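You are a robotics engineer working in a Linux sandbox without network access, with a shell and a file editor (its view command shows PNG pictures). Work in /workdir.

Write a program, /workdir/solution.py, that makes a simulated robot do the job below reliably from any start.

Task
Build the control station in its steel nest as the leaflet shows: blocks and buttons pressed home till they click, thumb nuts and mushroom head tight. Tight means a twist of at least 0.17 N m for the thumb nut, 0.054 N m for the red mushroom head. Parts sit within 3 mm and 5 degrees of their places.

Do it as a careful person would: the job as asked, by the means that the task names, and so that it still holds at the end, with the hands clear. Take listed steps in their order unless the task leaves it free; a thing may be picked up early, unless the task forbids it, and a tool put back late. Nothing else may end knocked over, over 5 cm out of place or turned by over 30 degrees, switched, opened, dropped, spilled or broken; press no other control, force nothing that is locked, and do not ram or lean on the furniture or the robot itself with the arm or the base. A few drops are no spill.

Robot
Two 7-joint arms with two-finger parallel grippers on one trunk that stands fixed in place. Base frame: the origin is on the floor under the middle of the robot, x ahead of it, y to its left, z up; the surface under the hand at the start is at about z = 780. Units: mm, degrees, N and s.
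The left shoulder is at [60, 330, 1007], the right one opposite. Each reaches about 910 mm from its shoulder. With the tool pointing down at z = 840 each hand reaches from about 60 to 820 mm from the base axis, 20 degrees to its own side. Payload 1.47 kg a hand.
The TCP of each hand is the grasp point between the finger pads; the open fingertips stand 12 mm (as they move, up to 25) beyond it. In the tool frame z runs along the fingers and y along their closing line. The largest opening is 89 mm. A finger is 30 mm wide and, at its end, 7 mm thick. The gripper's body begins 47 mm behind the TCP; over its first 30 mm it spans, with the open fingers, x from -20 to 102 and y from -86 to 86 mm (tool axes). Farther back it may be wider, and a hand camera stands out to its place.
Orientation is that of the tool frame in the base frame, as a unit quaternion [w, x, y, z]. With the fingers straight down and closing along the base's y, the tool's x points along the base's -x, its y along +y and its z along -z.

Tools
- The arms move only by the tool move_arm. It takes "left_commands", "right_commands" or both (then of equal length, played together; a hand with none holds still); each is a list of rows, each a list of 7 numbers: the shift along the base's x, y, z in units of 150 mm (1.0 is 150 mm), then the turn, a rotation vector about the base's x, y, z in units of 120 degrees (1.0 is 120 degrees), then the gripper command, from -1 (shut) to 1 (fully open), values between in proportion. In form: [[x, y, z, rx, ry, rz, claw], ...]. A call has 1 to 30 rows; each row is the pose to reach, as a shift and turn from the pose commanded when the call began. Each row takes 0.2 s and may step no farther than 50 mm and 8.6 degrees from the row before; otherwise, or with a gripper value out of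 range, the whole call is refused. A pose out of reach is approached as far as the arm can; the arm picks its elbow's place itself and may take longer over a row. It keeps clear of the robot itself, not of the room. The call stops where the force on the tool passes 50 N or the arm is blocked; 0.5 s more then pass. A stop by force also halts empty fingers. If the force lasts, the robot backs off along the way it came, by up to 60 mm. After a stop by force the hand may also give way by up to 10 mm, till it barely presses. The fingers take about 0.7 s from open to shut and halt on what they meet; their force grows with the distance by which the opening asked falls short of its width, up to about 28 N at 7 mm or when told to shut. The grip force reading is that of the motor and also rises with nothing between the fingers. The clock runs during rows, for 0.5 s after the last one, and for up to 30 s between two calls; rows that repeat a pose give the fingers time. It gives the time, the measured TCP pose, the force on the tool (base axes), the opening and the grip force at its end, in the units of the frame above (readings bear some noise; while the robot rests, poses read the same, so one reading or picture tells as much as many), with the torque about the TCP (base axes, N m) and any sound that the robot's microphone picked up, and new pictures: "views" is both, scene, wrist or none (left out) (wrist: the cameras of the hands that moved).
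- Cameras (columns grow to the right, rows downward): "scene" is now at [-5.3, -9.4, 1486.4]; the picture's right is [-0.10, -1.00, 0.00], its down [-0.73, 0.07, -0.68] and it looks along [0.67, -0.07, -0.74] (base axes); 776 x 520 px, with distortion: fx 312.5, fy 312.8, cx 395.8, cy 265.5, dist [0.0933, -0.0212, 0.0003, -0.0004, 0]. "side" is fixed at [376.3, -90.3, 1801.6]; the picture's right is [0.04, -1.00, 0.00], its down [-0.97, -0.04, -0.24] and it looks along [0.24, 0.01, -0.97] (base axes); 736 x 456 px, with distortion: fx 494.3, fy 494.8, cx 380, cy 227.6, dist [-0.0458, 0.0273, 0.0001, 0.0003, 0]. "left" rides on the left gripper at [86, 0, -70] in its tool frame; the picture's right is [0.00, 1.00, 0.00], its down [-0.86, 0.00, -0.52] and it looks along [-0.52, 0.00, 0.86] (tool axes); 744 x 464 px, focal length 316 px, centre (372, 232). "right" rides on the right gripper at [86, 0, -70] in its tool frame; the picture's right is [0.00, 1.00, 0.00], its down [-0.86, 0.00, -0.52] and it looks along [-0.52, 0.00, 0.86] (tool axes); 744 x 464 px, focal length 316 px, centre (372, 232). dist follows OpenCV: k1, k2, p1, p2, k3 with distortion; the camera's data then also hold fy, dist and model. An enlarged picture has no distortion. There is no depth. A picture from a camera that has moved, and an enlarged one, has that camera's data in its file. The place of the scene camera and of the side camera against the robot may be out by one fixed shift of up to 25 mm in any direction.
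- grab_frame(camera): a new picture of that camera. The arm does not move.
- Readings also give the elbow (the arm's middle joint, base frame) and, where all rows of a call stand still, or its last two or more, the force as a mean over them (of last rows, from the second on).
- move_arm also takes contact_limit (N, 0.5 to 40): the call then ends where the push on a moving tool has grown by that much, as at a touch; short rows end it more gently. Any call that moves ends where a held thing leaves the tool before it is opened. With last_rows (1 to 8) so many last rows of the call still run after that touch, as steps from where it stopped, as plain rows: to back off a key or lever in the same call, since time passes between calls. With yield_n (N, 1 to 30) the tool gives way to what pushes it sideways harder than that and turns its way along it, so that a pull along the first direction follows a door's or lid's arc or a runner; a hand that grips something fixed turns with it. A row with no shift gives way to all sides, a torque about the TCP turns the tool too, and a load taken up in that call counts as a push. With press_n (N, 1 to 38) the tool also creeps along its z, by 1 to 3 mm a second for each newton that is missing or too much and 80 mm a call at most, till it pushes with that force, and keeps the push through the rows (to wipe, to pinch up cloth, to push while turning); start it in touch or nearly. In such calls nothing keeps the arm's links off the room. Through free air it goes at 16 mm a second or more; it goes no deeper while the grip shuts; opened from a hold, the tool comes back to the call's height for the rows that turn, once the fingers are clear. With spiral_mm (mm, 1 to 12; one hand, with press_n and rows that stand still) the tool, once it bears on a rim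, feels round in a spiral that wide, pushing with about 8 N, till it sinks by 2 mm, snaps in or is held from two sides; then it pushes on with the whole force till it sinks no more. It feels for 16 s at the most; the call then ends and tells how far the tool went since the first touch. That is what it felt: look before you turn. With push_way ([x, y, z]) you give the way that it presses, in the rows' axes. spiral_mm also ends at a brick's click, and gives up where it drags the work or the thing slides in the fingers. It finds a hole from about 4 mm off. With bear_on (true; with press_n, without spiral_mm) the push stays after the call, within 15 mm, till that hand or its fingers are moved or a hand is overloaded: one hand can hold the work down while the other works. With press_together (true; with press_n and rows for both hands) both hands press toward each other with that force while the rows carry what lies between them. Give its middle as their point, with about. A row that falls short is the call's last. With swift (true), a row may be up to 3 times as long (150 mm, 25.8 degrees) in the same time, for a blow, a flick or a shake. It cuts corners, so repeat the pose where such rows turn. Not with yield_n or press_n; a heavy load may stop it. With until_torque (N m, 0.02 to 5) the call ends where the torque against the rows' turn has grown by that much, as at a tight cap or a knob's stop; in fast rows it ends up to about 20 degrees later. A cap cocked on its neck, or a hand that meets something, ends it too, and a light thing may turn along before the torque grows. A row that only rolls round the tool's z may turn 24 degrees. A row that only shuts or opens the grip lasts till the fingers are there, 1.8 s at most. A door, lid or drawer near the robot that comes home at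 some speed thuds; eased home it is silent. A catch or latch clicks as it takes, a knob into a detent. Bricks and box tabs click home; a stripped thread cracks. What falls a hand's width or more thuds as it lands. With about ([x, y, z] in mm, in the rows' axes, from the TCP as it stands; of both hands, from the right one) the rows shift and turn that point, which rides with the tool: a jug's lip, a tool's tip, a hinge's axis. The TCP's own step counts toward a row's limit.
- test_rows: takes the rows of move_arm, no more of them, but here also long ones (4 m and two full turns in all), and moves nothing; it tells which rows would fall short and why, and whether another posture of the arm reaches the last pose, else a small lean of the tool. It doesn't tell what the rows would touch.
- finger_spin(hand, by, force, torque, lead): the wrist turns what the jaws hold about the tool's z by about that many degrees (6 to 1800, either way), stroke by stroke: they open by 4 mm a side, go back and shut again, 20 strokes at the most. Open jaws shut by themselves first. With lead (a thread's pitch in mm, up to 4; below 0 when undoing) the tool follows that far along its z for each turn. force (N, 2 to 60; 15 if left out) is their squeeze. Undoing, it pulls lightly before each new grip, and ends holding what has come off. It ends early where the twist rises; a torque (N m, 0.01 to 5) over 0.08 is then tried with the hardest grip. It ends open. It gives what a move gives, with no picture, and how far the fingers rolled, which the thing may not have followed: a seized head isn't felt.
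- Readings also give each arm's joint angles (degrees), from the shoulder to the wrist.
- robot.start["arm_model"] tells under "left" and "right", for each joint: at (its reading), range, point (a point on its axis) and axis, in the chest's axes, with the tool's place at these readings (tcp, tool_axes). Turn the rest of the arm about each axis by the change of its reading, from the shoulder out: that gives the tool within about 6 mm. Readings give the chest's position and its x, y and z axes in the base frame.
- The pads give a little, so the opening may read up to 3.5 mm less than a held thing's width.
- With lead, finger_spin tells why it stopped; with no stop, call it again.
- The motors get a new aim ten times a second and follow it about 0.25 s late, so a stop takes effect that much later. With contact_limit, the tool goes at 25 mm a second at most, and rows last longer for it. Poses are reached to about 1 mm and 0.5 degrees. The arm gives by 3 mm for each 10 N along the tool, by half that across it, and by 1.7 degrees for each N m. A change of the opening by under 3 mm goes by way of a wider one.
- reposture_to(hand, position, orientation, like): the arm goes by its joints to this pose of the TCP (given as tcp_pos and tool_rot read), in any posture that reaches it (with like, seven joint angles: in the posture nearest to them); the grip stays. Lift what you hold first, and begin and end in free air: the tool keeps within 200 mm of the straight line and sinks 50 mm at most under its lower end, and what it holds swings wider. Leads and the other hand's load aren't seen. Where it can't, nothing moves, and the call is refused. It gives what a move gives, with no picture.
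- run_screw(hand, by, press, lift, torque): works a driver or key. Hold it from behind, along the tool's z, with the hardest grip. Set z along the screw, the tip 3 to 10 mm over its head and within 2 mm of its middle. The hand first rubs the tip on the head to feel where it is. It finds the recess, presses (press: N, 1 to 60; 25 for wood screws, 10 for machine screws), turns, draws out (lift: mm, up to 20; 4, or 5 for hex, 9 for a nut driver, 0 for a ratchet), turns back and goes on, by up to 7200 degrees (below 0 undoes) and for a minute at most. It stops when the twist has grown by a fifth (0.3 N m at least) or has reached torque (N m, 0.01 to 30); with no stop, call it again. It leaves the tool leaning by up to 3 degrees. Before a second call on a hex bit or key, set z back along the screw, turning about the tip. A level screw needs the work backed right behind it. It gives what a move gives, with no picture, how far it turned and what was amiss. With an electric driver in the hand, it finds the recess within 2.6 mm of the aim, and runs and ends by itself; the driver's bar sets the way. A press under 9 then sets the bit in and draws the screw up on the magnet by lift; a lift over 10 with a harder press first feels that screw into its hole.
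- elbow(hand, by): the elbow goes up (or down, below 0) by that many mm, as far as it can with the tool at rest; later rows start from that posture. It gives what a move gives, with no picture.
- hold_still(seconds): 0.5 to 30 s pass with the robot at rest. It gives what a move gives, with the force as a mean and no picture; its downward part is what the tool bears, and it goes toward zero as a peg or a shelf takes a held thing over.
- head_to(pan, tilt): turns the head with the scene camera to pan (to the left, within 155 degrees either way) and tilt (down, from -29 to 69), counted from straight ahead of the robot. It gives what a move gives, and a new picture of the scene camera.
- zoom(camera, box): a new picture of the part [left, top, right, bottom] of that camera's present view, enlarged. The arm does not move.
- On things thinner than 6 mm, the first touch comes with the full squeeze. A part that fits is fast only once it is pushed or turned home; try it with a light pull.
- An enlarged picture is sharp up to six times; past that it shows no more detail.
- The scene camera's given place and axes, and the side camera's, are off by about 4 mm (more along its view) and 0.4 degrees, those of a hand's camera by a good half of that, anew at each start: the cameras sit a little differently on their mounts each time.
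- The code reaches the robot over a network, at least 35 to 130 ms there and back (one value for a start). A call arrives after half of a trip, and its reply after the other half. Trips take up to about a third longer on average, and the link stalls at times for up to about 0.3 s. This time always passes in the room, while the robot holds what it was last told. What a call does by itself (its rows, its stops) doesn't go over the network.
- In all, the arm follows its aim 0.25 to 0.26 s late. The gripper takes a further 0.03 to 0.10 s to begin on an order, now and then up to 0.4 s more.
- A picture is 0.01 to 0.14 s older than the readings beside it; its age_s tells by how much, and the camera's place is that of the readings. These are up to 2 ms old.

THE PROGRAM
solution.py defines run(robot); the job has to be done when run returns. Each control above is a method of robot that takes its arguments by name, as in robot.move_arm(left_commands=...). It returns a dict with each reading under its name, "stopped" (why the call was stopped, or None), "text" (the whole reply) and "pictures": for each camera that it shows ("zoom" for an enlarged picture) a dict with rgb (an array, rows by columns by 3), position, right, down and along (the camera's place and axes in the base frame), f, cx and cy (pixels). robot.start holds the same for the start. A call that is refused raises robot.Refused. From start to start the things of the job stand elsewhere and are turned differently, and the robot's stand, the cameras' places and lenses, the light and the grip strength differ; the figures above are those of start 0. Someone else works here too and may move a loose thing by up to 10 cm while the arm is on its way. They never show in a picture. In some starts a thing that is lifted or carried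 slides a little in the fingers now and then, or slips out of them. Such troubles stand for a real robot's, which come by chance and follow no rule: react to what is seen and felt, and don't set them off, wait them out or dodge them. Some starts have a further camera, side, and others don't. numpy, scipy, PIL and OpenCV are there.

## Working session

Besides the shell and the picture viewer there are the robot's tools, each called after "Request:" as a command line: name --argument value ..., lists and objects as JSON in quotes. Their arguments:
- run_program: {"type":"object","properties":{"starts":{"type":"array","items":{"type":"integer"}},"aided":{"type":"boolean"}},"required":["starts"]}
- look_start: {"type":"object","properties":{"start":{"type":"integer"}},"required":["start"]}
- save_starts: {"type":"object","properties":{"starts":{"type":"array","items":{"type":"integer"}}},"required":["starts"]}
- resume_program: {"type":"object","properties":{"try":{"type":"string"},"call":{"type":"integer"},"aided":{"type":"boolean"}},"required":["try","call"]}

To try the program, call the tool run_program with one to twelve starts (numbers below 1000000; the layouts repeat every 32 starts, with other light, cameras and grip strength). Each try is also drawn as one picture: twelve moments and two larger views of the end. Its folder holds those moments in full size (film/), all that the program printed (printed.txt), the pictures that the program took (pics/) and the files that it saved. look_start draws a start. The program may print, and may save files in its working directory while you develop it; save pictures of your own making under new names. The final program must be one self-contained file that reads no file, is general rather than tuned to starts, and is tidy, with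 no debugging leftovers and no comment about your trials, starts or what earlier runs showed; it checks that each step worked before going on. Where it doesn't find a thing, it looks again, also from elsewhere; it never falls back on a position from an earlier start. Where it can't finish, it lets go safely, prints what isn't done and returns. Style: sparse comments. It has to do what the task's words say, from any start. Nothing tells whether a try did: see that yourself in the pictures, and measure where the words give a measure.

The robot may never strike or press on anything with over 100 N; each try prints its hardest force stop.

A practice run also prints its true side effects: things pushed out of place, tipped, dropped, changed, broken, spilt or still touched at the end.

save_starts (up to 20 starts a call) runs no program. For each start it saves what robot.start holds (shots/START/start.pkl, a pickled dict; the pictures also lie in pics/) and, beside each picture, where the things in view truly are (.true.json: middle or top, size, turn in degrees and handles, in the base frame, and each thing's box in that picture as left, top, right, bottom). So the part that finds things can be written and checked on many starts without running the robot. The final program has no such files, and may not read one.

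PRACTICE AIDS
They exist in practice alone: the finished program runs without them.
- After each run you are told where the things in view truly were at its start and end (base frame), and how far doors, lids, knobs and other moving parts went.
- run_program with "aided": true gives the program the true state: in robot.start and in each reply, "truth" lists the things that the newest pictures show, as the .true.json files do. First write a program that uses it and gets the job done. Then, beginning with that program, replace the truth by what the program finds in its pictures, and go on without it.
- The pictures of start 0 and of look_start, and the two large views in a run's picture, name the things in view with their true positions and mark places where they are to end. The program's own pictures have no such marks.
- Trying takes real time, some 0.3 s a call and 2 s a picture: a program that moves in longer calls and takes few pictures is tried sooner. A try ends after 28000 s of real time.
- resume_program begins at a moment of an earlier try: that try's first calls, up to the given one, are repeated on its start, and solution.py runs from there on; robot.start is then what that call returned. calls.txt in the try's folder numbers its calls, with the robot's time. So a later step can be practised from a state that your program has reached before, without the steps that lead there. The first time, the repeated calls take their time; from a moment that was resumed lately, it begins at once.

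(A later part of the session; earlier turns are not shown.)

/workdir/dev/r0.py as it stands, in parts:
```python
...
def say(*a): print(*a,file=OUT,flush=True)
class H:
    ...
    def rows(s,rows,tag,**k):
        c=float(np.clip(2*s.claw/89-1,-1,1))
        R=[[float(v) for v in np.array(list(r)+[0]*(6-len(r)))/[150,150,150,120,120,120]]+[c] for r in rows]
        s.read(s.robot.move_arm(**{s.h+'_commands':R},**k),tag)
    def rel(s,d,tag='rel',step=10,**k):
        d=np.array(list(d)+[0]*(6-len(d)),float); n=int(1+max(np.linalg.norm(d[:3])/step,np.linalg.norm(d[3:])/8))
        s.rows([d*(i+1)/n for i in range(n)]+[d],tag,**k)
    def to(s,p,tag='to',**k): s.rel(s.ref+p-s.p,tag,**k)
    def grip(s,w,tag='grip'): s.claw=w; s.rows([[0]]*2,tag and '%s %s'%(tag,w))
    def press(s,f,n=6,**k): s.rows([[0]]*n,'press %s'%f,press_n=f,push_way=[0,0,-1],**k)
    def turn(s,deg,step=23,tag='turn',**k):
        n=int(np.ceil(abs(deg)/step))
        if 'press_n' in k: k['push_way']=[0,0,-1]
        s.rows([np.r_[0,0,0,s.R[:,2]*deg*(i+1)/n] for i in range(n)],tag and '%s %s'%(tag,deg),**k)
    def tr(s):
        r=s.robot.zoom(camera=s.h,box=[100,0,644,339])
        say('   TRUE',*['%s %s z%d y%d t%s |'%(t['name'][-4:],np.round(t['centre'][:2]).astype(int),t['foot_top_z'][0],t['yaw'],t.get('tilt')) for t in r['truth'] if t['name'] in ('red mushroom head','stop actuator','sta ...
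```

Request:
resume_program --try "018_start4" --call 358 --aided true

```text
start 4: the program ran to its end; ended at 638 s after 53 calls; force stops 0; side effects: none; picture: runs/020_start4/film.png
truly, at the start (base frame, mm): steel nest middle [443.0, 27.0, 789.0], turned -81.0 degrees; station box middle [489.0, 307.0, 817.0], turned -88.0 degrees; cable gland middle [643.0, 439.0, 794.0], turned -1.0 degrees; cable gland middle [543.0, 14.0, 790.0], turned -156.0 degrees; station cover middle [579.0, 311.0, 795.0], turned -88.0 degrees; green contact block middle [735.0, -170.0, 797.0], turned -146.0 degrees; blue lamp block middle [642.0, -332.0, 801.0], turned -44.0 degrees; red contact block middle [729.0, -75.0, 797.0], turned -179.0 degrees; thumb nut middle [665.0, -61.0, 788.0], turned 12.0 degrees; thumb nut middle [658.0, -3.0, 788.0], turned -58.0 degrees; green run button middle [661.0, -196.0, 797.0], turned -144.0 degrees; blue pilot lens middle [716.0, -10.0, 795.0], turned -101.0 degrees; stop actuator middle [540.0, -178.0, 803.0], turned -94.0 degrees; red mushroom head middle [605.0, -200.0, 795.0], turned 99.0 degrees; button tray middle [558.0, -255.0, 787.0], turned -90.0 degrees; orange wooden block middle [474.0, -482.0, 802.0], turned -13.0 degrees
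truly, at the end (base frame, mm): steel nest middle [443.0, 27.0, 789.0], turned -81.0 degrees; station box middle [443.0, 28.0, 823.0], turned -81.0 degrees; cable gland middle [643.0, 439.0, 794.0], turned -1.0 degrees; cable gland middle [543.0, 14.0, 790.0], turned -156.0 degrees; station cover middle [443.0, 27.0, 831.0], turned -81.0 degrees; green contact block middle [735.0, -170.0, 797.0], turned -146.0 degrees; blue lamp block middle [642.0, -332.0, 801.0], turned -44.0 degrees; red contact block middle [729.0, -75.0, 797.0], turned -179.0 degrees; thumb nut middle [431.0, 107.0, 850.0], turned 16.0 degrees; thumb nut middle [455.0, -51.0, 850.0], turned -71.0 degrees; green run button middle [661.0, -196.0, 797.0], turned -144.0 degrees; blue pilot lens middle [716.0, -10.0, 795.0], turned -101.0 degrees; stop actuator middle [450.0, -14.0, 851.0], turned -50.0 degrees; red mushroom head middle [312.0, 14.0, 791.0], turned 1.0 degrees; button tray middle [558.0, -255.0, 787.0], turned -90.0 degrees; target sheet middle [774.0, 66.0, 780.0]
```

```bash
cd /workdir; cat $(ls -d runs/* | tail -1)/log.txt
```

```text
start 0.5 0.3 12.2 F 0.4 -0.3 -0.2 T -0.04 0.04 0.06 w 39.6 j 3.4
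grip 43.5 0.5 0.5 12.9 F -0.5 0.1 0.6 T 0.0 0.01 0.0 w 43.5 j 3.4
   TRUE over [443  27] z820 y-81 t0 | ator [450 -14] z832 y-50 t0 | head [313  -3] z784 y-16 t177 |
grip 52 0.5 0.5 12.9 F 0.3 -0.7 -0.8 T 0.0 0.0 -0.01 w 51.7 j 3.4
rel 1.1 -0.2 42.9 F -0.2 -0.7 -0.2 T 0.03 0.01 0.03 w 51.7 j 2.7
grip 0 1.1 -0.2 42.8 F -0.3 0.1 -0.2 T 0.02 -0.02 -0.02 w 0.0 j 2.7
to 0.3 0.8 27.8 F 0.0 0.5 -0.4 T -0.01 0.01 -0.01 w 0.0 j 3.1
   TRUE over [443  27] z820 y-81 t0 | ator [450 -14] z832 y-50 t0 | head [312  14] z780 y1 t180 |
press 2 -0.2 0.7 21.7 F 0.1 0.6 0.0 T 0.01 0.03 0.0 w 0.0 j 3.3
press 4 -0.2 0.7 7.4 F 0.5 0.0 -0.6 T -0.02 -0.04 -0.02 w 0.0 j 3.6
press 7 0.2 0.6 3.6 F -1.9 -2.6 6.1 T -0.07 0.02 -0.01 w 0.0 j 3.7
press 10 0.3 0.6 3.5 F -4.8 -3.7 11.7 T -0.07 0.06 0.02 w 0.0 j 3.7
press 14 0.4 0.6 3.5 F -6.1 -3.7 13.1 T -0.09 0.14 0.0 w 0.0 j 3.7
press 4 0.3 0.6 3.6 F -1.4 -0.8 4.6 T -0.01 0.04 -0.02 w 0.0 j 3.7
   TRUE over [443  27] z820 y-81 t0 | ator [450 -14] z832 y-50 t0 | head [312  14] z780 y1 t180 |
press 1 0.2 0.6 3.7 F 0.9 -0.3 0.8 T -0.01 0.01 0.0 w 0.0 j 3.7
rel -0.1 0.6 9.1 F 0.1 -0.4 0.1 T -0.01 0.0 0.01 w 0.0 j 3.5
turn -140 -0.7 1.0 9.4 F -1.0 0.5 -0.2 T -0.02 -0.02 0.02 w 0.0 j -134.1
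press 5 0.2 1.1 3.6 F -2.0 -2.1 6.3 T 0.0 0.06 0.01 w 0.0 j -133.6
turn 70 0.7 0.8 3.6 F -1.0 -0.7 6.4 T -0.07 0.07 0.01 w 0.0 j -65.0
turn 70 0.3 0.9 3.7 F -1.8 -0.2 7.0 T -0.05 0.02 0.02 w 0.0 j 4.0
turn 70 0.3 0.6 3.7 F -0.4 -0.7 4.7 T -0.03 -0.01 -0.01 w 0.0 j 72.8
turn 70 0.1 0.7 3.7 F -0.9 -0.7 5.1 T -0.03 -0.01 0.0 w 0.0 j 142.2
press 1 -0.1 0.5 3.7 F 0.6 -0.2 1.3 T -0.02 0.02 0.0 w 0.0 j 141.9
rel -0.3 0.7 9.2 F -0.6 0.7 -0.1 T 0.01 0.0 0.0 w 0.0 j 141.8
   TRUE over [443  27] z820 y-81 t0 | ator [450 -14] z832 y-50 t0 | head [312  14] z780 y1 t180 |
press 5 0.2 0.8 3.5 F -0.2 -1.0 4.1 T -0.04 -0.03 -0.01 w 0.0 j -134.1
turn 70 0.1 0.8 3.6 F 0.4 -0.4 4.0 T -0.05 0.0 0.03 w 0.0 j -65.3
turn 70 0.4 1.0 3.6 F 0.8 -1.3 6.8 T 0.0 0.03 0.02 w 0.0 j 3.8
turn 70 0.6 0.7 3.6 F 0.4 -1.5 5.5 T -0.04 0.0 -0.01 w 0.0 j 72.6
turn 70 0.0 0.9 3.6 F -1.5 -0.6 4.4 T 0.0 0.02 -0.01 w 0.0 j 142.1
press 1 -0.3 0.6 3.7 F -0.1 0.5 -0.3 T -0.02 -0.02 -0.03 w 0.0 j 141.7
rel -0.3 0.5 8.6 F 0.8 0.6 1.0 T -0.02 -0.01 0.0 w 0.0 j 141.6
   TRUE over [443  27] z820 y-81 t0 | ator [450 -14] z832 y-50 t0 | head [312  14] z780 y1 t180 |
press 5 0.2 1.3 3.8 F -2.1 -1.3 5.3 T -0.05 0.09 0.01 w 0.0 j -133.8
turn 70 0.6 1.4 3.9 F 0.6 0.0 4.1 T -0.01 0.01 0.03 w 0.0 j -65.5
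turn 70 0.1 1.1 3.8 F 0.1 -0.5 5.4 T 0.02 0.0 0.0 w 0.0 j 4.0
turn 70 0.1 0.8 3.8 F -0.6 -1.3 4.4 T -0.02 0.02 0.07 w 0.0 j 72.8
turn 70 0.0 1.2 3.7 F -0.8 -0.5 6.2 T -0.05 0.03 0.0 w 0.0 j 141.6
press 1 -0.1 1.1 3.8 F 0.6 -0.8 0.6 T -0.01 -0.01 -0.01 w 0.0 j 141.3
rel -0.2 1.1 10.3 F 0.1 0.2 -0.6 T 0.0 0.01 0.03 w 0.0 j 141.2
   TRUE over [443  27] z820 y-81 t0 | ator [450 -14] z832 y-50 t0 | head [312  14] z780 y1 t180 |
press 5 0.0 0.8 3.6 F -2.2 -1.1 5.6 T -0.05 0.02 0.04 w 0.0 j -135.1
turn 70 1.0 0.7 4.0 F -0.1 -2.1 7.3 T -0.04 0.02 0.05 w 0.0 j -65.4
turn 70 0.6 0.3 4.0 F 1.1 -2.2 5.4 T -0.01 -0.07 0.0 w 0.0 j 3.4
turn 70 0.5 0.9 4.1 F -0.1 -0.5 5.6 T -0.04 0.04 0.01 w 0.0 j 72.7
turn 70 -0.1 0.8 3.7 F 0.2 -0.9 5.5 T -0.03 0.03 0.01 w 0.0 j 141.8
press 1 -0.1 0.9 4.1 F -0.3 0.3 0.6 T 0.0 -0.01 0.03 w 0.0 j 141.5
rel -0.3 0.8 9.6 F 0.0 -0.1 0.0 T 0.0 -0.01 0.0 w 0.0 j 141.5
   TRUE over [443  27] z820 y-81 t0 | ator [450 -14] z832 y-50 t0 | head [312  14] z780 y1 t180 |
```

```bash
cd /workdir; cat > /tmp/x.py <<'EOF'
def run(robot):
    h=H(robot); h.rel([-0.9,0.3,0]); h.tr()
    for k in range(24):
        h.rows([[0,0,-0.3]]*4,'down')
        if h.pops or h.F[2]>4: break
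    h.tr()
    for k in range(3): h.rows([[0]]*6,'still')
    h.press(3); h.tr()
    for k in range(10):
        h.rows([[0,0,0.5]]*4,'up')
    h.tr(); h.press(3); h.press(6); h.tr()
EOF
cat dev/r0.py /tmp/x.py > solution.py
```

```text
(no output)
```

Request:
resume_program --try "018_start4" --call 358 --aided true

```text
start 4: the program ran to its end; ended at 606 s after 38 calls; force stops 0; side effects: cs head is still touched; picture: runs/021_start4/film.png
truly, at the start (base frame, mm): steel nest middle [443.0, 27.0, 789.0], turned -81.0 degrees; station box middle [489.0, 307.0, 817.0], turned -88.0 degrees; cable gland middle [643.0, 439.0, 794.0], turned -1.0 degrees; cable gland middle [543.0, 14.0, 790.0], turned -156.0 degrees; station cover middle [579.0, 311.0, 795.0], turned -88.0 degrees; green contact block middle [735.0, -170.0, 797.0], turned -146.0 degrees; blue lamp block middle [642.0, -332.0, 801.0], turned -44.0 degrees; red contact block middle [729.0, -75.0, 797.0], turned -179.0 degrees; thumb nut middle [665.0, -61.0, 788.0], turned 12.0 degrees; thumb nut middle [658.0, -3.0, 788.0], turned -58.0 degrees; green run button middle [661.0, -196.0, 797.0], turned -144.0 degrees; blue pilot lens middle [716.0, -10.0, 795.0], turned -101.0 degrees; stop actuator middle [540.0, -178.0, 803.0], turned -94.0 degrees; red mushroom head middle [605.0, -200.0, 795.0], turned 99.0 degrees; button tray middle [558.0, -255.0, 787.0], turned -90.0 degrees; orange wooden block middle [474.0, -482.0, 802.0], turned -13.0 degrees
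truly, at the end (base frame, mm): steel nest middle [443.0, 27.0, 789.0], turned -81.0 degrees; station box middle [443.0, 28.0, 823.0], turned -81.0 degrees; cable gland middle [643.0, 439.0, 794.0], turned -1.0 degrees; cable gland middle [543.0, 14.0, 790.0], turned -156.0 degrees; station cover middle [443.0, 27.0, 831.0], turned -81.0 degrees; green contact block middle [735.0, -170.0, 797.0], turned -146.0 degrees; blue lamp block middle [642.0, -332.0, 801.0], turned -44.0 degrees; red contact block middle [729.0, -75.0, 797.0], turned -179.0 degrees; thumb nut middle [431.0, 107.0, 850.0], turned 16.0 degrees; thumb nut middle [455.0, -51.0, 850.0], turned -71.0 degrees; green run button middle [661.0, -196.0, 797.0], turned -144.0 degrees; blue pilot lens middle [716.0, -10.0, 795.0], turned -101.0 degrees; stop actuator middle [450.0, -14.0, 851.0], turned -50.0 degrees; red mushroom head middle [451.0, -14.0, 879.0], turned 120.0 degrees; button tray middle [558.0, -255.0, 787.0], turned -90.0 degrees; target sheet middle [774.0, 66.0, 780.0]
```

```bash
cd /workdir; cat $(ls -d runs/* | tail -1)/log.txt
```

```text
start 0.5 0.3 12.2 F 0.4 -0.3 -0.2 T -0.04 0.04 0.06 w 39.6 j 3.4
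rel -0.3 0.1 12.4 F -0.5 0.4 -0.6 T -0.01 -0.02 0.02 w 39.6 j 3.4
   TRUE over [444  26] z820 y-81 t0 | ator [450 -15] z832 y-50 t0 | head [450 -15] z873 y121 t2 |
down -0.6 0.3 12.4 F -0.3 -0.3 -0.3 T 0.0 0.01 -0.03 w 39.6 j 3.4
down -0.6 0.3 12.5 F -0.1 1.1 -0.4 T -0.03 -0.01 0.03 w 39.6 j 3.4
down -0.1 0.5 11.9 F 0.0 1.0 0.0 T 0.01 -0.01 -0.01 w 39.6 j 3.4
down -0.1 0.5 11.9 F -0.3 0.6 -0.8 T -0.01 0.01 -0.01 w 39.6 j 3.4
down -0.1 0.5 11.9 F -0.5 0.3 0.3 T -0.01 0.01 0.04 w 39.6 j 3.4
down 0.0 0.5 10.8 F 0.2 -0.8 0.1 T 0.01 -0.04 0.02 w 39.6 j 3.5
down 0.0 0.6 10.8 F 0.4 -0.4 -1.0 T 0.0 -0.03 -0.03 w 39.6 j 3.5
down -0.1 0.4 9.5 F 0.3 0.0 0.4 T -0.02 0.02 0.0 w 39.6 j 3.5
down -0.1 0.4 9.5 F 0.7 0.2 -0.2 T 0.01 0.01 0.0 w 39.6 j 3.5
down -0.1 0.4 9.5 F 0.2 -0.1 0.2 T -0.01 -0.01 0.0 w 39.6 j 3.5
down -0.1 0.5 9.5 F 0.6 -0.3 -0.5 T -0.02 0.01 0.03 w 39.6 j 3.5
down -0.1 0.4 9.5 F 0.1 -0.6 -0.3 T 0.02 -0.03 0.0 w 39.6 j 3.5
down -0.2 0.1 8.8 F 0.7 -0.2 -0.6 T 0.0 -0.04 0.02 w 39.6 j 3.5
down -0.2 0.2 8.8 F -0.1 0.2 0.4 T -0.02 0.0 0.0 w 39.6 j 3.5
down -0.2 0.2 8.8 F 1.0 -0.1 0.1 T 0.0 -0.01 0.0 w 39.6 j 3.5
down 0.2 0.4 8.0 F -0.2 -0.4 -0.1 T -0.01 -0.04 0.0 w 39.6 j 3.6 heard: pop
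   TRUE over [443  27] z820 y-81 t0 | ator [449 -14] z833 y-50 t1 | head [450 -15] z868 y120 t1 |
still 0.2 0.4 8.0 F -0.4 0.3 0.4 T -0.02 -0.02 -0.01 w 39.6 j 3.6
still 0.2 0.4 8.0 F -0.4 -0.8 0.4 T 0.03 -0.03 0.02 w 39.6 j 3.6
still 0.2 0.4 8.0 F 0.5 0.1 0.6 T -0.01 0.01 0.03 w 39.6 j 3.6
press 3 0.6 0.5 7.6 F -0.5 0.1 2.6 T -0.05 0.01 0.01 w 39.6 j 3.6
   TRUE over [443  27] z820 y-81 t0 | ator [450 -14] z833 y-50 t1 | head [450 -14] z868 y120 t1 |
up 0.6 0.5 7.6 F -0.5 0.1 1.9 T -0.05 -0.02 -0.01 w 39.6 j 3.6
up 0.6 0.5 7.6 F -0.7 -0.4 2.8 T -0.05 0.0 0.0 w 39.6 j 3.6
up 0.6 0.5 7.9 F 0.0 0.0 1.4 T -0.01 0.0 -0.02 w 39.6 j 3.6
up 0.6 0.4 8.0 F -0.2 -0.7 0.4 T -0.02 0.02 -0.03 w 39.6 j 3.5
up 0.6 0.5 8.0 F -0.5 0.2 0.2 T 0.0 0.01 0.0 w 39.6 j 3.5
up 0.4 0.2 8.9 F -0.1 -0.3 -1.0 T 0.0 0.03 0.03 w 39.6 j 3.5
up 0.4 0.2 8.9 F -0.1 0.6 -0.4 T -0.01 -0.02 -0.01 w 39.6 j 3.5
up 0.2 0.3 9.8 F -0.1 -0.1 -0.1 T 0.03 -0.01 0.04 w 39.6 j 3.5
up 0.3 0.2 10.7 F 0.9 0.9 -0.9 T -0.02 -0.01 -0.02 w 39.6 j 3.4
up 0.3 0.2 10.6 F -0.2 0.1 -0.2 T -0.02 0.02 -0.03 w 39.6 j 3.4
   TRUE over [443  27] z820 y-81 t0 | ator [450 -14] z836 y-50 t1 | head [450 -15] z871 y120 t1 |
press 3 0.4 0.6 7.4 F -0.3 -0.7 3.9 T -0.06 0.04 0.0 w 39.6 j 3.6
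press 6 0.6 0.9 6.5 F 0.2 -1.3 6.6 T -0.11 -0.07 0.0 w 39.6 j 3.9
   TRUE over [443  27] z820 y-81 t0 | ator [450 -14] z832 y-50 t1 | head [451 -14] z867 y120 t1 |
```

```bash
cd /workdir; cat > /tmp/x.py <<'EOF'
def run(robot):
    h=H(robot); h.rel([0,0,40],''); h.rel([-110,0,0],'',step=40); h.rel([0,0,-138],'',step=30); h.grip(52,''); h.rel([0,0,140],'',step=40)
    h.grip(38,''); h.to([0,0,30],'',step=40); h.to([0,0,-20]); h.to([0,0,-20]); h.grip(0); h.tr()
    def again():
        s=h.snaps
        for f in (3,6,12):
            h.press(f,8)
            if h.snaps>s: break
        h.press(1,8); h.tr(); h.grip(38,''); h.to([0,0,-20],''); h.grip(0)
        say('RECLICK',h.snaps-s)
    def test(tag,d,n,about=None):
        p=h.pops; k={} if about is None else dict(about=about)
        for i in range(1,n+1):
            h.rows([d]*3,'%s %d'%(tag,i),**k)
            if h.pops>p: break
        h.tr(); h.rel(-i*np.array(d,float),'back',**k); h.tr()
        if h.pops>p: again()
    test('twist',[0,0,0,0,0,-8],6)
    test('bend across',[0,0,0,0.156*0.7,-0.988*0.7,0],8,[0,0,-30])
    test('bend along',[0,0,0,0.988*0.7,0.156*0.7,0],8,[0,0,-30])
    for v in (3,6,12):
        p=h.pops; h.rows([[0,0,v]]*2,'pull %d'%v); h.tr(); h.rel([0,0,-v],'back',step=2)
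        if h.pops>p: again(); break
EOF
cat dev/r0.py /tmp/x.py > solution.py
```

```text
(no output)
```

Request:
resume_program --try "018_start4" --call 358 --aided true

```text
start 4: the program ran to its end; ended at 613 s after 51 calls; force stops 0; side effects: cs actuator is still touched; picture: runs/022_start4/film.png
truly, at the start (base frame, mm): steel nest middle [443.0, 27.0, 789.0], turned -81.0 degrees; station box middle [489.0, 307.0, 817.0], turned -88.0 degrees; cable gland middle [643.0, 439.0, 794.0], turned -1.0 degrees; cable gland middle [543.0, 14.0, 790.0], turned -156.0 degrees; station cover middle [579.0, 311.0, 795.0], turned -88.0 degrees; green contact block middle [735.0, -170.0, 797.0], turned -146.0 degrees; blue lamp block middle [642.0, -332.0, 801.0], turned -44.0 degrees; red contact block middle [729.0, -75.0, 797.0], turned -179.0 degrees; thumb nut middle [665.0, -61.0, 788.0], turned 12.0 degrees; thumb nut middle [658.0, -3.0, 788.0], turned -58.0 degrees; green run button middle [661.0, -196.0, 797.0], turned -144.0 degrees; blue pilot lens middle [716.0, -10.0, 795.0], turned -101.0 degrees; stop actuator middle [540.0, -178.0, 803.0], turned -94.0 degrees; red mushroom head middle [605.0, -200.0, 795.0], turned 99.0 degrees; button tray middle [558.0, -255.0, 787.0], turned -90.0 degrees; orange wooden block middle [474.0, -482.0, 802.0], turned -13.0 degrees
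truly, at the end (base frame, mm): steel nest middle [443.0, 27.0, 789.0], turned -81.0 degrees; station box middle [442.0, 28.0, 823.0], turned -81.0 degrees; cable gland middle [643.0, 439.0, 794.0], turned -1.0 degrees; cable gland middle [543.0, 14.0, 790.0], turned -156.0 degrees; station cover middle [443.0, 27.0, 831.0], turned -81.0 degrees; green contact block middle [735.0, -170.0, 797.0], turned -146.0 degrees; blue lamp block middle [642.0, -332.0, 801.0], turned -44.0 degrees; red contact block middle [729.0, -75.0, 797.0], turned -179.0 degrees; thumb nut middle [430.0, 107.0, 850.0], turned 16.0 degrees; thumb nut middle [454.0, -51.0, 850.0], turned -71.0 degrees; green run button middle [661.0, -196.0, 797.0], turned -144.0 degrees; blue pilot lens middle [716.0, -10.0, 795.0], turned -101.0 degrees; stop actuator middle [449.0, -14.0, 851.0], turned -59.0 degrees; red mushroom head middle [341.0, -14.0, 791.0], turned 120.0 degrees; button tray middle [558.0, -255.0, 787.0], turned -90.0 degrees; target sheet middle [774.0, 66.0, 780.0]
```

```bash
cd /workdir; cat $(ls -d runs/* | tail -1)/log.txt | sed 's/| head.*//'
```

```text
start 0.5 0.3 12.2 F 0.4 -0.3 -0.2 T -0.04 0.04 0.06 w 39.6 j 3.4
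to 3.2 -3.8 -11.2 F -0.5 -7.1 16.5 T -0.54 -0.02 -0.02 w 40.9 j 4.9
to 3.5 -3.5 -12.8 F -2.5 -17.6 30.3 T -0.95 0.0 -0.17 w 42.9 j 6.4
grip 0 1.5 2.0 -9.6 F -6.1 -11.6 33.5 T -0.22 0.31 -0.04 w 17.6 j 4.8
   TRUE over [443  27] z820 y-81 t0 | ator [450 -14] z832 y-50 t0 
twist 1 1.3 1.6 -9.6 F -6.4 -12.1 35.3 T -0.15 0.37 0.03 w 17.6 j 12.4
twist 2 1.4 1.6 -9.6 F -5.7 -13.8 35.4 T -0.2 0.33 0.06 w 17.6 j 20.4
twist 3 1.5 1.5 -9.6 F -7.3 -13.0 34.3 T -0.2 0.27 0.09 w 17.6 j 28.2
twist 4 1.6 1.3 -9.3 F -5.7 -13.2 33.4 T -0.12 0.31 0.05 w 17.6 j 36.0
twist 5 1.9 1.2 -9.3 F -4.8 -12.0 34.0 T -0.24 0.19 0.05 w 17.2 j 43.7
twist 6 1.8 1.0 -9.3 F -5.6 -12.6 33.8 T -0.28 0.26 0.08 w 17.5 j 51.3
   TRUE over [444  27] z820 y-81 t0 | ator [450 -14] z832 y-69 t0 
back 4.1 3.9 -9.2 F 1.4 -6.1 30.0 T -0.15 0.24 -0.05 w 17.0 j 4.7
   TRUE over [443  27] z820 y-81 t0 | ator [450 -14] z832 y-59 t0 
bend across 1 3.9 3.9 -9.2 F 0.8 -5.9 30.9 T -0.12 0.39 0.09 w 17.0 j 4.8
bend across 2 3.5 3.9 -9.4 F 0.6 -7.3 30.7 T -0.03 0.48 -0.03 w 17.0 j 4.8
bend across 3 3.2 3.8 -9.2 F 0.7 -6.8 30.6 T 0.04 0.54 0.08 w 17.0 j 5.5
bend across 4 3.0 3.7 -9.1 F 1.4 -6.6 30.8 T -0.01 0.53 -0.03 w 17.0 j 5.3
bend across 5 2.3 3.6 -8.8 F 1.3 -7.3 32.8 T 0.03 0.56 0.06 w 17.0 j 6.3
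bend across 6 2.1 3.4 -8.7 F 0.8 -7.4 31.5 T 0.01 0.56 0.01 w 17.0 j 6.2
bend across 7 1.8 3.7 -8.4 F 0.9 -7.2 32.8 T -0.01 0.6 -0.04 w 17.0 j 6.8
bend across 8 1.6 3.7 -8.3 F 1.5 -7.4 32.0 T -0.02 0.62 0.1 w 17.0 j 7.5
   TRUE over [443  27] z820 y-81 t0 | ator [450 -14] z832 y-59 t0 
back 3.7 4.0 -8.9 F 0.6 -4.8 31.0 T -0.2 0.12 0.08 w 17.0 j 5.2
   TRUE over [443  27] z820 y-81 t0 | ator [450 -14] z832 y-59 t0 
bend along 1 3.8 3.9 -9.0 F 1.6 -6.1 30.1 T -0.21 0.14 -0.01 w 17.0 j 4.3
bend along 2 3.8 3.6 -9.0 F 1.3 -4.6 30.7 T -0.37 0.09 -0.03 w 17.0 j 4.0
bend along 3 3.8 3.5 -9.0 F 0.7 -5.2 31.1 T -0.53 0.02 0.09 w 17.0 j 3.7
bend along 4 3.5 3.1 -9.1 F 1.5 -3.4 28.2 T -0.64 -0.07 0.08 w 17.0 j 2.7
bend along 5 3.5 2.8 -8.9 F 1.3 -3.0 29.3 T -0.71 -0.01 0.05 w 17.0 j 2.2
bend along 6 3.7 2.6 -8.8 F -0.7 -3.5 31.2 T -0.7 -0.02 -0.01 w 17.0 j 1.0
bend along 7 3.8 2.5 -8.6 F -0.7 -3.9 30.0 T -0.71 0.0 0.06 w 17.0 j 0.4
bend along 8 3.8 2.3 -8.5 F -1.2 -4.2 30.6 T -0.7 -0.01 0.07 w 17.0 j -0.1
   TRUE over [443  27] z820 y-81 t0 | ator [450 -14] z832 y-59 t0 
back 3.8 4.1 -9.3 F 0.2 -7.3 30.9 T -0.15 0.29 -0.04 w 17.0 j 4.8
   TRUE over [443  27] z820 y-81 t0 | ator [450 -14] z832 y-59 t0 
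pull 3 3.7 4.1 -9.2 F 3.1 -2.9 25.9 T -0.12 0.18 -0.06 w 17.0 j 4.8
   TRUE over [443  27] z820 y-81 t0 | ator [450 -14] z832 y-59 t0 
back 3.7 4.1 -9.3 F 1.0 -6.0 30.8 T -0.18 0.2 -0.04 w 17.0 j 4.7
pull 6 3.6 4.1 -9.2 F 4.9 -3.3 21.7 T -0.09 0.11 -0.01 w 17.0 j 4.8
   TRUE over [443  27] z820 y-81 t0 | ator [450 -14] z832 y-59 t0 
back 3.7 4.1 -9.3 F -1.3 -6.9 31.2 T -0.14 0.3 -0.01 w 17.0 j 4.7
pull 12 2.4 3.7 -9.2 F 5.3 -0.9 10.8 T -0.03 0.0 -0.02 w 17.0 j 4.7
   TRUE over [442  27] z820 y-81 t0 | ator [449 -15] z832 y-59 t0 
back 2.8 3.9 -9.4 F -0.9 -8.3 30.8 T -0.22 0.34 0.07 w 17.0 j 4.6
```

```bash
cd /workdir; sed -i "s/h.grip(38,''); h.to(\[0,0,30\],'',step=40); h.to(\[0,0,-20\]); h.to(\[0,0,-20\])/h.grip(38,''); h.turn(-60); h.to([0,0,30],'',step=40); h.to([0,0,5],''); h.to([0,0,-20],contact_limit=4); h.to([0,0,-20])/" /tmp/x.py; cat dev/r0.py /tmp/x.py > solution.py; grep -c "turn(-60)" solution.py
```

```text
1
```

Request:
resume_program --try "018_start4" --call 358 --aided true

```text
start 4: the program ran to its end; ended at 615 s after 53 calls; force stops 0; side effects: cs actuator is still touched; picture: runs/023_start4/film.png
truly, at the start (base frame, mm): steel nest middle [443.0, 27.0, 789.0], turned -81.0 degrees; station box middle [489.0, 307.0, 817.0], turned -88.0 degrees; cable gland middle [643.0, 439.0, 794.0], turned -1.0 degrees; cable gland middle [543.0, 14.0, 790.0], turned -156.0 degrees; station cover middle [579.0, 311.0, 795.0], turned -88.0 degrees; green contact block middle [735.0, -170.0, 797.0], turned -146.0 degrees; blue lamp block middle [642.0, -332.0, 801.0], turned -44.0 degrees; red contact block middle [729.0, -75.0, 797.0], turned -179.0 degrees; thumb nut middle [665.0, -61.0, 788.0], turned 12.0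 degrees; thumb nut middle [658.0, -3.0, 788.0], turned -58.0 degrees; green run button middle [661.0, -196.0, 797.0], turned -144.0 degrees; blue pilot lens middle [716.0, -10.0, 795.0], turned -101.0 degrees; stop actuator middle [540.0, -178.0, 803.0], turned -94.0 degrees; red mushroom head middle [605.0, -200.0, 795.0], turned 99.0 degrees; button tray middle [558.0, -255.0, 787.0], turned -90.0 degrees; orange wooden block middle [474.0, -482.0, 802.0], turned -13.0 degrees
truly, at the end (base frame, mm): steel nest middle [443.0, 27.0, 789.0], turned -81.0 degrees; station box middle [443.0, 27.0, 823.0], turned -81.0 degrees; cable gland middle [643.0, 439.0, 794.0], turned -1.0 degrees; cable gland middle [543.0, 14.0, 790.0], turned -156.0 degrees; station cover middle [443.0, 26.0, 831.0], turned -81.0 degrees; green contact block middle [735.0, -170.0, 797.0], turned -146.0 degrees; blue lamp block middle [642.0, -332.0, 801.0], turned -44.0 degrees; red contact block middle [729.0, -75.0, 797.0], turned -179.0 degrees; thumb nut middle [431.0, 106.0, 850.0], turned 16.0 degrees; thumb nut middle [455.0, -52.0, 850.0], turned -70.0 degrees; green run button middle [661.0, -196.0, 797.0], turned -144.0 degrees; blue pilot lens middle [716.0, -10.0, 795.0], turned -101.0 degrees; stop actuator middle [450.0, -15.0, 851.0], turned -58.0 degrees; red mushroom head middle [341.0, -14.0, 791.0], turned 120.0 degrees; button tray middle [558.0, -255.0, 787.0], turned -90.0 degrees; target sheet middle [774.0, 66.0, 780.0]
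```

```bash
cd /workdir; cat $(ls -d runs/* | tail -1)/log.txt | sed 's/| head.*//'
```

```text
start 0.5 0.3 12.2 F 0.4 -0.3 -0.2 T -0.04 0.04 0.06 w 39.6 j 3.4
turn -60 -109.7 -0.1 55.2 F -1.0 0.1 0.8 T 0.01 0.02 0.0 w 38.5 j -52.3
to 0.2 0.0 -20.1 F -0.6 0.5 0.1 T -0.01 -0.01 0.0 w 38.5 j -56.2
to 0.2 0.1 -19.9 F -0.1 0.4 -0.1 T 0.0 0.02 -0.01 w 38.5 j -56.2
grip 0 0.0 0.1 -19.8 F -0.7 -0.3 0.0 T 0.01 -0.03 -0.04 w 29.1 j -56.1
   TRUE over [444  26] z820 y-81 t0 | ator [450 -15] z832 y-50 t0 
twist 1 0.1 0.0 -19.9 F -0.5 -1.7 -0.2 T -0.05 0.0 0.03 w 29.1 j -48.4
twist 2 0.0 0.0 -20.1 F -0.8 -0.8 0.1 T -0.06 0.02 0.02 w 29.1 j -40.8
twist 3 0.5 -0.1 -20.0 F -2.0 -0.1 -0.2 T 0.01 0.03 0.08 w 28.3 j -32.9
twist 4 0.1 0.2 -20.0 F -1.7 1.1 0.0 T 0.03 0.03 0.02 w 28.3 j -25.2
twist 5 0.5 0.2 -20.0 F -1.0 0.5 -0.7 T 0.01 0.16 0.03 w 28.6 j -17.5
twist 6 -0.3 0.4 -20.0 F -0.1 -0.7 -0.2 T 0.01 0.1 0.03 w 28.6 j -9.7
   TRUE over [443  27] z820 y-82 t0 | ator [449 -15] z832 y-77 t0 
back 0.1 -0.1 -19.8 F 0.3 0.0 0.0 T -0.03 -0.03 -0.05 w 28.6 j -56.3
   TRUE over [443  26] z820 y-81 t0 | ator [450 -15] z832 y-58 t0 
bend across 1 -0.4 -0.2 -19.6 F -1.8 -1.0 1.0 T 0.0 0.17 -0.04 w 28.6 j -55.9
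bend across 2 -1.2 -0.1 -19.2 F -2.4 -0.7 0.9 T -0.04 0.26 -0.03 w 28.6 j -55.4
bend across 3 -1.9 -0.1 -18.9 F -1.8 -0.9 2.3 T -0.06 0.3 -0.05 w 28.6 j -55.0
bend across 4 -2.2 -0.2 -18.9 F -3.5 -1.0 3.0 T -0.05 0.4 -0.07 w 28.6 j -54.6
bend across 5 -2.5 -0.4 -19.2 F -4.1 -0.6 3.1 T -0.1 0.44 -0.04 w 29.0 j -54.3
bend across 6 -2.9 -0.4 -19.2 F -3.0 -0.6 3.5 T -0.05 0.44 0.01 w 29.0 j -53.7
bend across 7 -3.5 -0.3 -19.0 F -2.7 -1.6 4.3 T -0.07 0.49 -0.05 w 29.0 j -53.0
bend across 8 -4.4 -0.5 -18.6 F -3.5 -0.5 4.0 T -0.07 0.39 0.01 w 29.0 j -52.9
   TRUE over [441  26] z820 y-81 t3 | ator [447 -16] z832 y-58 t3 
back 0.3 -0.1 -19.2 F 2.4 0.6 1.9 T 0.05 -0.21 -0.04 w 29.0 j -55.9
   TRUE over [443  26] z820 y-81 t1 | ator [450 -16] z832 y-58 t1 
bend along 1 0.1 -0.3 -19.2 F 1.0 0.1 0.7 T 0.06 -0.15 0.0 w 29.0 j -56.5
bend along 2 0.3 -0.5 -19.2 F -0.4 0.1 2.3 T -0.01 -0.09 -0.03 w 29.0 j -57.2
bend along 3 0.1 -0.6 -19.2 F 0.5 0.3 1.0 T -0.03 -0.15 0.02 w 29.0 j -58.0
bend along 4 0.1 -1.0 -19.2 F 0.5 -0.3 0.1 T 0.0 -0.1 0.02 w 29.0 j -59.0
bend along 5 0.3 -1.1 -19.2 F 0.6 0.2 0.1 T -0.03 -0.07 0.0 w 29.0 j -59.8
bend along 6 0.3 -1.7 -19.3 F 0.7 0.3 0.8 T -0.03 -0.09 -0.02 w 28.6 j -61.0
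bend along 7 0.2 -1.9 -19.4 F -0.4 0.3 0.6 T -0.05 -0.07 0.0 w 28.6 j -61.5
bend along 8 0.1 -2.5 -19.7 F 0.1 2.9 0.6 T -0.02 -0.05 -0.06 w 28.6 j -62.4
   TRUE over [443  26] z820 y-81 t0 | ator [450 -16] z832 y-58 t1 
back 0.0 -0.1 -19.9 F 0.4 -0.1 1.1 T 0.04 -0.08 0.01 w 28.6 j -55.7
   TRUE over [443  26] z820 y-81 t0 | ator [450 -16] z832 y-58 t0 
pull 3 -0.5 0.2 -18.5 F 0.2 0.2 -2.6 T 0.01 0.0 -0.02 w 28.6 j -55.6
   TRUE over [443  26] z821 y-81 t0 | ator [449 -15] z834 y-58 t0 
back -0.3 0.0 -19.7 F 0.5 -0.7 -0.2 T 0.01 -0.04 0.01 w 28.6 j -55.7
pull 6 0.3 0.8 -14.8 F -0.4 1.4 -2.8 T -0.1 0.02 -0.04 w 28.6 j -55.7
   TRUE over [444  27] z823 y-81 t1 | ator [450 -15] z837 y-58 t1 
back -0.5 0.4 -19.6 F -0.2 0.0 -0.9 T 0.11 -0.07 -0.02 w 28.6 j -55.6
pull 12 -1.0 0.5 -7.3 F 0.0 -0.3 -2.8 T -0.07 0.01 0.0 w 28.6 j -55.8
   TRUE over [443  25] z820 y-81 t5 | ator [449 -15] z843 y-58 t5 
back 0.0 0.0 -19.8 F -0.1 -0.7 -0.2 T 0.04 0.04 -0.03 w 28.6 j -55.7
```

```bash
cd /workdir; cat > /tmp/x.py <<'EOF'
def run(robot):
    h=H(robot); h.rel([-0.9,0.3,0]); h.rel([0,0,-2.4],step=1); h.tr(); h.grip(43.5); h.tr(); h.rel([0,0,-2]); h.grip(38.3); h.tr()
    h.rel([0,0,2],step=0.5); h.tr(); h.grip(43.5); h.tr()
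    h.grip(52,''); h.rel([0,0,30],''); h.grip(0,'')
    h.to([0,0,28],''); h.to([0,0,28]); h.turn(-140)
    for k,f in enumerate((3,3,6,6,10)):
        h.press(f,8)
        for i in range(2): h.turn(140,press_n=f)
        h.press(1); h.rel([0,0,6],''); h.tr(); h.turn(-280,tag=''); h.to([0,0,26],'')
EOF
cat dev/r0.py /tmp/x.py > solution.py
```

```text
(no output)
```

Request:
resume_program --try "018_start4" --call 358 --aided true

```text
start 4: the program ran to its end; ended at 642 s after 58 calls; force stops 0; side effects: cs head is still touched; picture: runs/024_start4/film.png
truly, at the start (base frame, mm): steel nest middle [443.0, 27.0, 789.0], turned -81.0 degrees; station box middle [489.0, 307.0, 817.0], turned -88.0 degrees; cable gland middle [643.0, 439.0, 794.0], turned -1.0 degrees; cable gland middle [543.0, 14.0, 790.0], turned -156.0 degrees; station cover middle [579.0, 311.0, 795.0], turned -88.0 degrees; green contact block middle [735.0, -170.0, 797.0], turned -146.0 degrees; blue lamp block middle [642.0, -332.0, 801.0], turned -44.0 degrees; red contact block middle [729.0, -75.0, 797.0], turned -179.0 degrees; thumb nut middle [665.0, -61.0, 788.0], turned 12.0 degrees; thumb nut middle [658.0, -3.0, 788.0], turned -58.0 degrees; green run button middle [661.0, -196.0, 797.0], turned -144.0 degrees; blue pilot lens middle [716.0, -10.0, 795.0], turned -101.0 degrees; stop actuator middle [540.0, -178.0, 803.0], turned -94.0 degrees; red mushroom head middle [605.0, -200.0, 795.0], turned 99.0 degrees; button tray middle [558.0, -255.0, 787.0], turned -90.0 degrees; orange wooden block middle [474.0, -482.0, 802.0], turned -13.0 degrees
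truly, at the end (base frame, mm): steel nest middle [443.0, 27.0, 789.0], turned -81.0 degrees; station box middle [443.0, 28.0, 823.0], turned -82.0 degrees; cable gland middle [643.0, 439.0, 794.0], turned -1.0 degrees; cable gland middle [543.0, 14.0, 790.0], turned -156.0 degrees; station cover middle [443.0, 27.0, 831.0], turned -81.0 degrees; green contact block middle [735.0, -170.0, 797.0], turned -146.0 degrees; blue lamp block middle [642.0, -332.0, 801.0], turned -44.0 degrees; red contact block middle [729.0, -75.0, 797.0], turned -179.0 degrees; thumb nut middle [431.0, 107.0, 850.0], turned 16.0 degrees; thumb nut middle [454.0, -51.0, 850.0], turned -71.0 degrees; green run button middle [661.0, -196.0, 797.0], turned -144.0 degrees; blue pilot lens middle [716.0, -10.0, 795.0], turned -101.0 degrees; stop actuator middle [449.0, -15.0, 851.0], turned -53.0 degrees; red mushroom head middle [113.0, -157.0, 751.0], turned 47.0 degrees; button tray middle [558.0, -255.0, 787.0], turned -90.0 degrees; target sheet middle [774.0, 66.0, 780.0]
```

```bash
cd /workdir; cat $(ls -d runs/* | tail -1)/log.txt | sed 's/over.*| ator/ator/'
```

```text
start 0.5 0.3 12.2 F 0.4 -0.3 -0.2 T -0.04 0.04 0.06 w 39.6 j 3.4
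rel -0.3 0.1 12.4 F -0.5 0.4 -0.6 T -0.01 -0.02 0.02 w 39.6 j 3.4
rel 0.2 0.3 10.5 F -0.8 -0.6 0.8 T 0.0 -0.03 -0.02 w 39.6 j 3.5
   TRUE ator [450 -15] z832 y-50 t0 | head [450 -15] z871 y121 t2 |
grip 43.5 0.2 0.3 10.4 F 0.9 -0.4 -0.2 T 0.0 0.04 -0.01 w 43.6 j 3.5
   TRUE ator [450 -14] z832 y-50 t0 | head [ 137 -152] z731 y95 t84 |
rel 0.1 0.5 8.4 F 0.6 0.9 0.4 T 0.03 0.02 0.0 w 43.6 j 3.5
grip 38.3 0.1 0.5 8.4 F 0.7 -0.4 0.9 T -0.02 -0.06 -0.01 w 38.6 j 3.5
   TRUE ator [450 -14] z832 y-50 t0 | head [ 113 -157] z740 y47 t0 |
rel 0.2 0.4 10.8 F -0.4 -0.5 0.3 T 0.02 -0.03 -0.01 w 38.6 j 3.5
   TRUE ator [450 -14] z832 y-50 t0 | head [ 113 -157] z740 y47 t0 |
grip 43.5 0.1 0.4 10.7 F 0.2 0.8 0.2 T 0.02 0.02 0.0 w 43.7 j 3.5
   TRUE ator [450 -14] z832 y-50 t0 | head [ 113 -157] z740 y47 t0 |
to 0.3 0.4 28.3 F 0.4 0.6 -0.3 T -0.02 -0.02 0.01 w 0.0 j 3.1
turn -140 -0.2 1.3 27.7 F -0.2 0.0 0.5 T -0.01 0.02 -0.03 w 0.0 j -135.5
press 3 0.3 0.9 18.2 F -0.1 0.3 -1.0 T -0.02 -0.01 0.0 w 0.0 j -134.9
turn 140 0.5 1.0 9.2 F 0.6 0.9 -0.3 T 0.02 0.02 0.01 w 0.0 j 2.8
turn 140 0.6 0.6 3.6 F 0.2 -0.3 4.4 T 0.02 0.0 -0.02 w 0.0 j 140.8
press 1 0.5 0.6 3.6 F 0.3 0.5 -0.4 T -0.02 -0.02 -0.02 w 0.0 j 140.4
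   TRUE ator [450 -14] z832 y-50 t0 | head [ 113 -157] z740 y47 t0 |
press 3 0.5 0.1 16.9 F -0.6 0.0 0.0 T -0.01 -0.02 0.03 w 0.0 j -135.8
turn 140 -0.3 -0.7 8.2 F -0.5 0.2 -0.8 T -0.01 0.0 0.0 w 0.0 j 2.2
turn 140 0.9 0.0 3.6 F -0.3 -0.6 3.4 T 0.02 0.03 0.02 w 0.0 j 140.5
press 1 0.5 -0.1 3.7 F -0.8 -0.6 0.5 T 0.01 -0.01 -0.01 w 0.0 j 140.0
   TRUE ator [450 -14] z832 y-50 t0 | head [ 113 -157] z740 y47 t0 |
press 6 -0.5 -0.4 5.9 F -1.0 0.2 0.3 T -0.01 -0.02 0.04 w 0.0 j -135.8
turn 140 1.2 0.6 3.5 F -1.0 -1.4 8.8 T 0.01 0.0 -0.03 w 0.0 j 2.3
turn 140 0.1 0.5 3.7 F 2.2 0.3 5.7 T 0.01 -0.03 0.02 w 0.0 j 140.5
press 1 -0.4 0.2 3.9 F -0.7 0.0 -0.1 T 0.02 -0.02 0.01 w 0.0 j 140.0
   TRUE ator [449 -15] z832 y-50 t0 | head [ 113 -157] z740 y47 t0 |
press 6 0.6 -0.9 5.4 F -0.2 -0.5 -0.9 T 0.03 -0.01 -0.02 w 0.0 j -135.8
turn 140 0.5 -0.5 3.7 F 0.8 -0.2 5.7 T -0.05 0.03 0.02 w 0.0 j 2.3
turn 140 0.2 -0.8 3.7 F -0.5 -1.5 8.2 T 0.01 0.05 0.0 w 0.0 j 140.3
press 1 0.2 -0.6 4.8 F -0.3 -0.7 0.6 T 0.02 -0.02 -0.01 w 0.0 j 140.3
   TRUE ator [449 -15] z832 y-51 t0 | head [ 113 -157] z740 y47 t0 |
press 10 0.6 0.6 3.7 F -2.8 -3.7 12.4 T -0.09 0.11 0.01 w 0.0 j -134.8
turn 140 2.0 0.0 3.9 F -0.4 -2.3 9.6 T -0.03 0.08 0.05 w 0.0 j 2.9
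turn 140 2.1 -0.2 4.0 F -0.7 -3.8 11.0 T -0.08 0.05 0.07 w 0.0 j 141.0
press 1 -0.4 -0.2 4.0 F 0.3 -0.1 1.0 T -0.01 0.02 0.02 w 0.0 j 140.9
   TRUE ator [449 -15] z832 y-53 t0 | head [ 113 -157] z740 y47 t0 |
```

```bash
cd /workdir; cat > /tmp/x.py <<'EOF'
def run(robot):
    h=H(robot); h.rel([-0.9,0.3,0]); h.tr()
    while h.p[2]-h.ref[2]>9.1: h.rows([[0,0,-0.3]]*4,'')
    h.rows([[0]]*2,'low'); h.tr(); h.grip(43.5); h.tr(); h.rel([0,0,-1]); h.grip(38.3); h.tr()
    h.rel([0,0,2.5],step=0.5); h.tr(); h.grip(43.5); h.tr()
    if abs(h.w-43.5)>1: return
    h.grip(52,''); h.rel([0,0,30],''); h.grip(0,'')
    h.to([0,0,28],''); h.to([0,0,28]); h.turn(-140)
    for k,f in enumerate((3,3,6,6,10)):
        h.press(f,8)
        for i in range(2): h.turn(140,press_n=f)
        h.press(1); h.rel([0,0,6],''); h.tr(); h.turn(-280,tag=''); h.to([0,0,26],'')
EOF
cat dev/r0.py /tmp/x.py > solution.py
```

```text
(no output)
```

Request:
resume_program --try "018_start4" --call 358 --aided true

```text
start 4: the program ran to its end; ended at 661 s after 72 calls; force stops 0; side effects: none; picture: runs/025_start4/film.png
truly, at the start (base frame, mm): steel nest middle [443.0, 27.0, 789.0], turned -81.0 degrees; station box middle [489.0, 307.0, 817.0], turned -88.0 degrees; cable gland middle [643.0, 439.0, 794.0], turned -1.0 degrees; cable gland middle [543.0, 14.0, 790.0], turned -156.0 degrees; station cover middle [579.0, 311.0, 795.0], turned -88.0 degrees; green contact block middle [735.0, -170.0, 797.0], turned -146.0 degrees; blue lamp block middle [642.0, -332.0, 801.0], turned -44.0 degrees; red contact block middle [729.0, -75.0, 797.0], turned -179.0 degrees; thumb nut middle [665.0, -61.0, 788.0], turned 12.0 degrees; thumb nut middle [658.0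, -3.0, 788.0], turned -58.0 degrees; green run button middle [661.0, -196.0, 797.0], turned -144.0 degrees; blue pilot lens middle [716.0, -10.0, 795.0], turned -101.0 degrees; stop actuator middle [540.0, -178.0, 803.0], turned -94.0 degrees; red mushroom head middle [605.0, -200.0, 795.0], turned 99.0 degrees; button tray middle [558.0, -255.0, 787.0], turned -90.0 degrees; orange wooden block middle [474.0, -482.0, 802.0], turned -13.0 degrees
truly, at the end (base frame, mm): steel nest middle [443.0, 27.0, 789.0], turned -81.0 degrees; station box middle [443.0, 28.0, 823.0], turned -81.0 degrees; cable gland middle [643.0, 439.0, 794.0], turned -1.0 degrees; cable gland middle [543.0, 14.0, 790.0], turned -156.0 degrees; station cover middle [443.0, 27.0, 831.0], turned -81.0 degrees; green contact block middle [735.0, -170.0, 797.0], turned -146.0 degrees; blue lamp block middle [642.0, -332.0, 801.0], turned -44.0 degrees; red contact block middle [729.0, -75.0, 797.0], turned -179.0 degrees; thumb nut middle [431.0, 107.0, 850.0], turned 16.0 degrees; thumb nut middle [455.0, -51.0, 850.0], turned -71.0 degrees; green run button middle [661.0, -196.0, 797.0], turned -144.0 degrees; blue pilot lens middle [716.0, -10.0, 795.0], turned -101.0 degrees; stop actuator middle [450.0, -14.0, 851.0], turned -52.0 degrees; red mushroom head middle [450.0, -14.0, 874.0], turned -143.0 degrees; button tray middle [558.0, -255.0, 787.0], turned -90.0 degrees; target sheet middle [774.0, 66.0, 780.0]
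```

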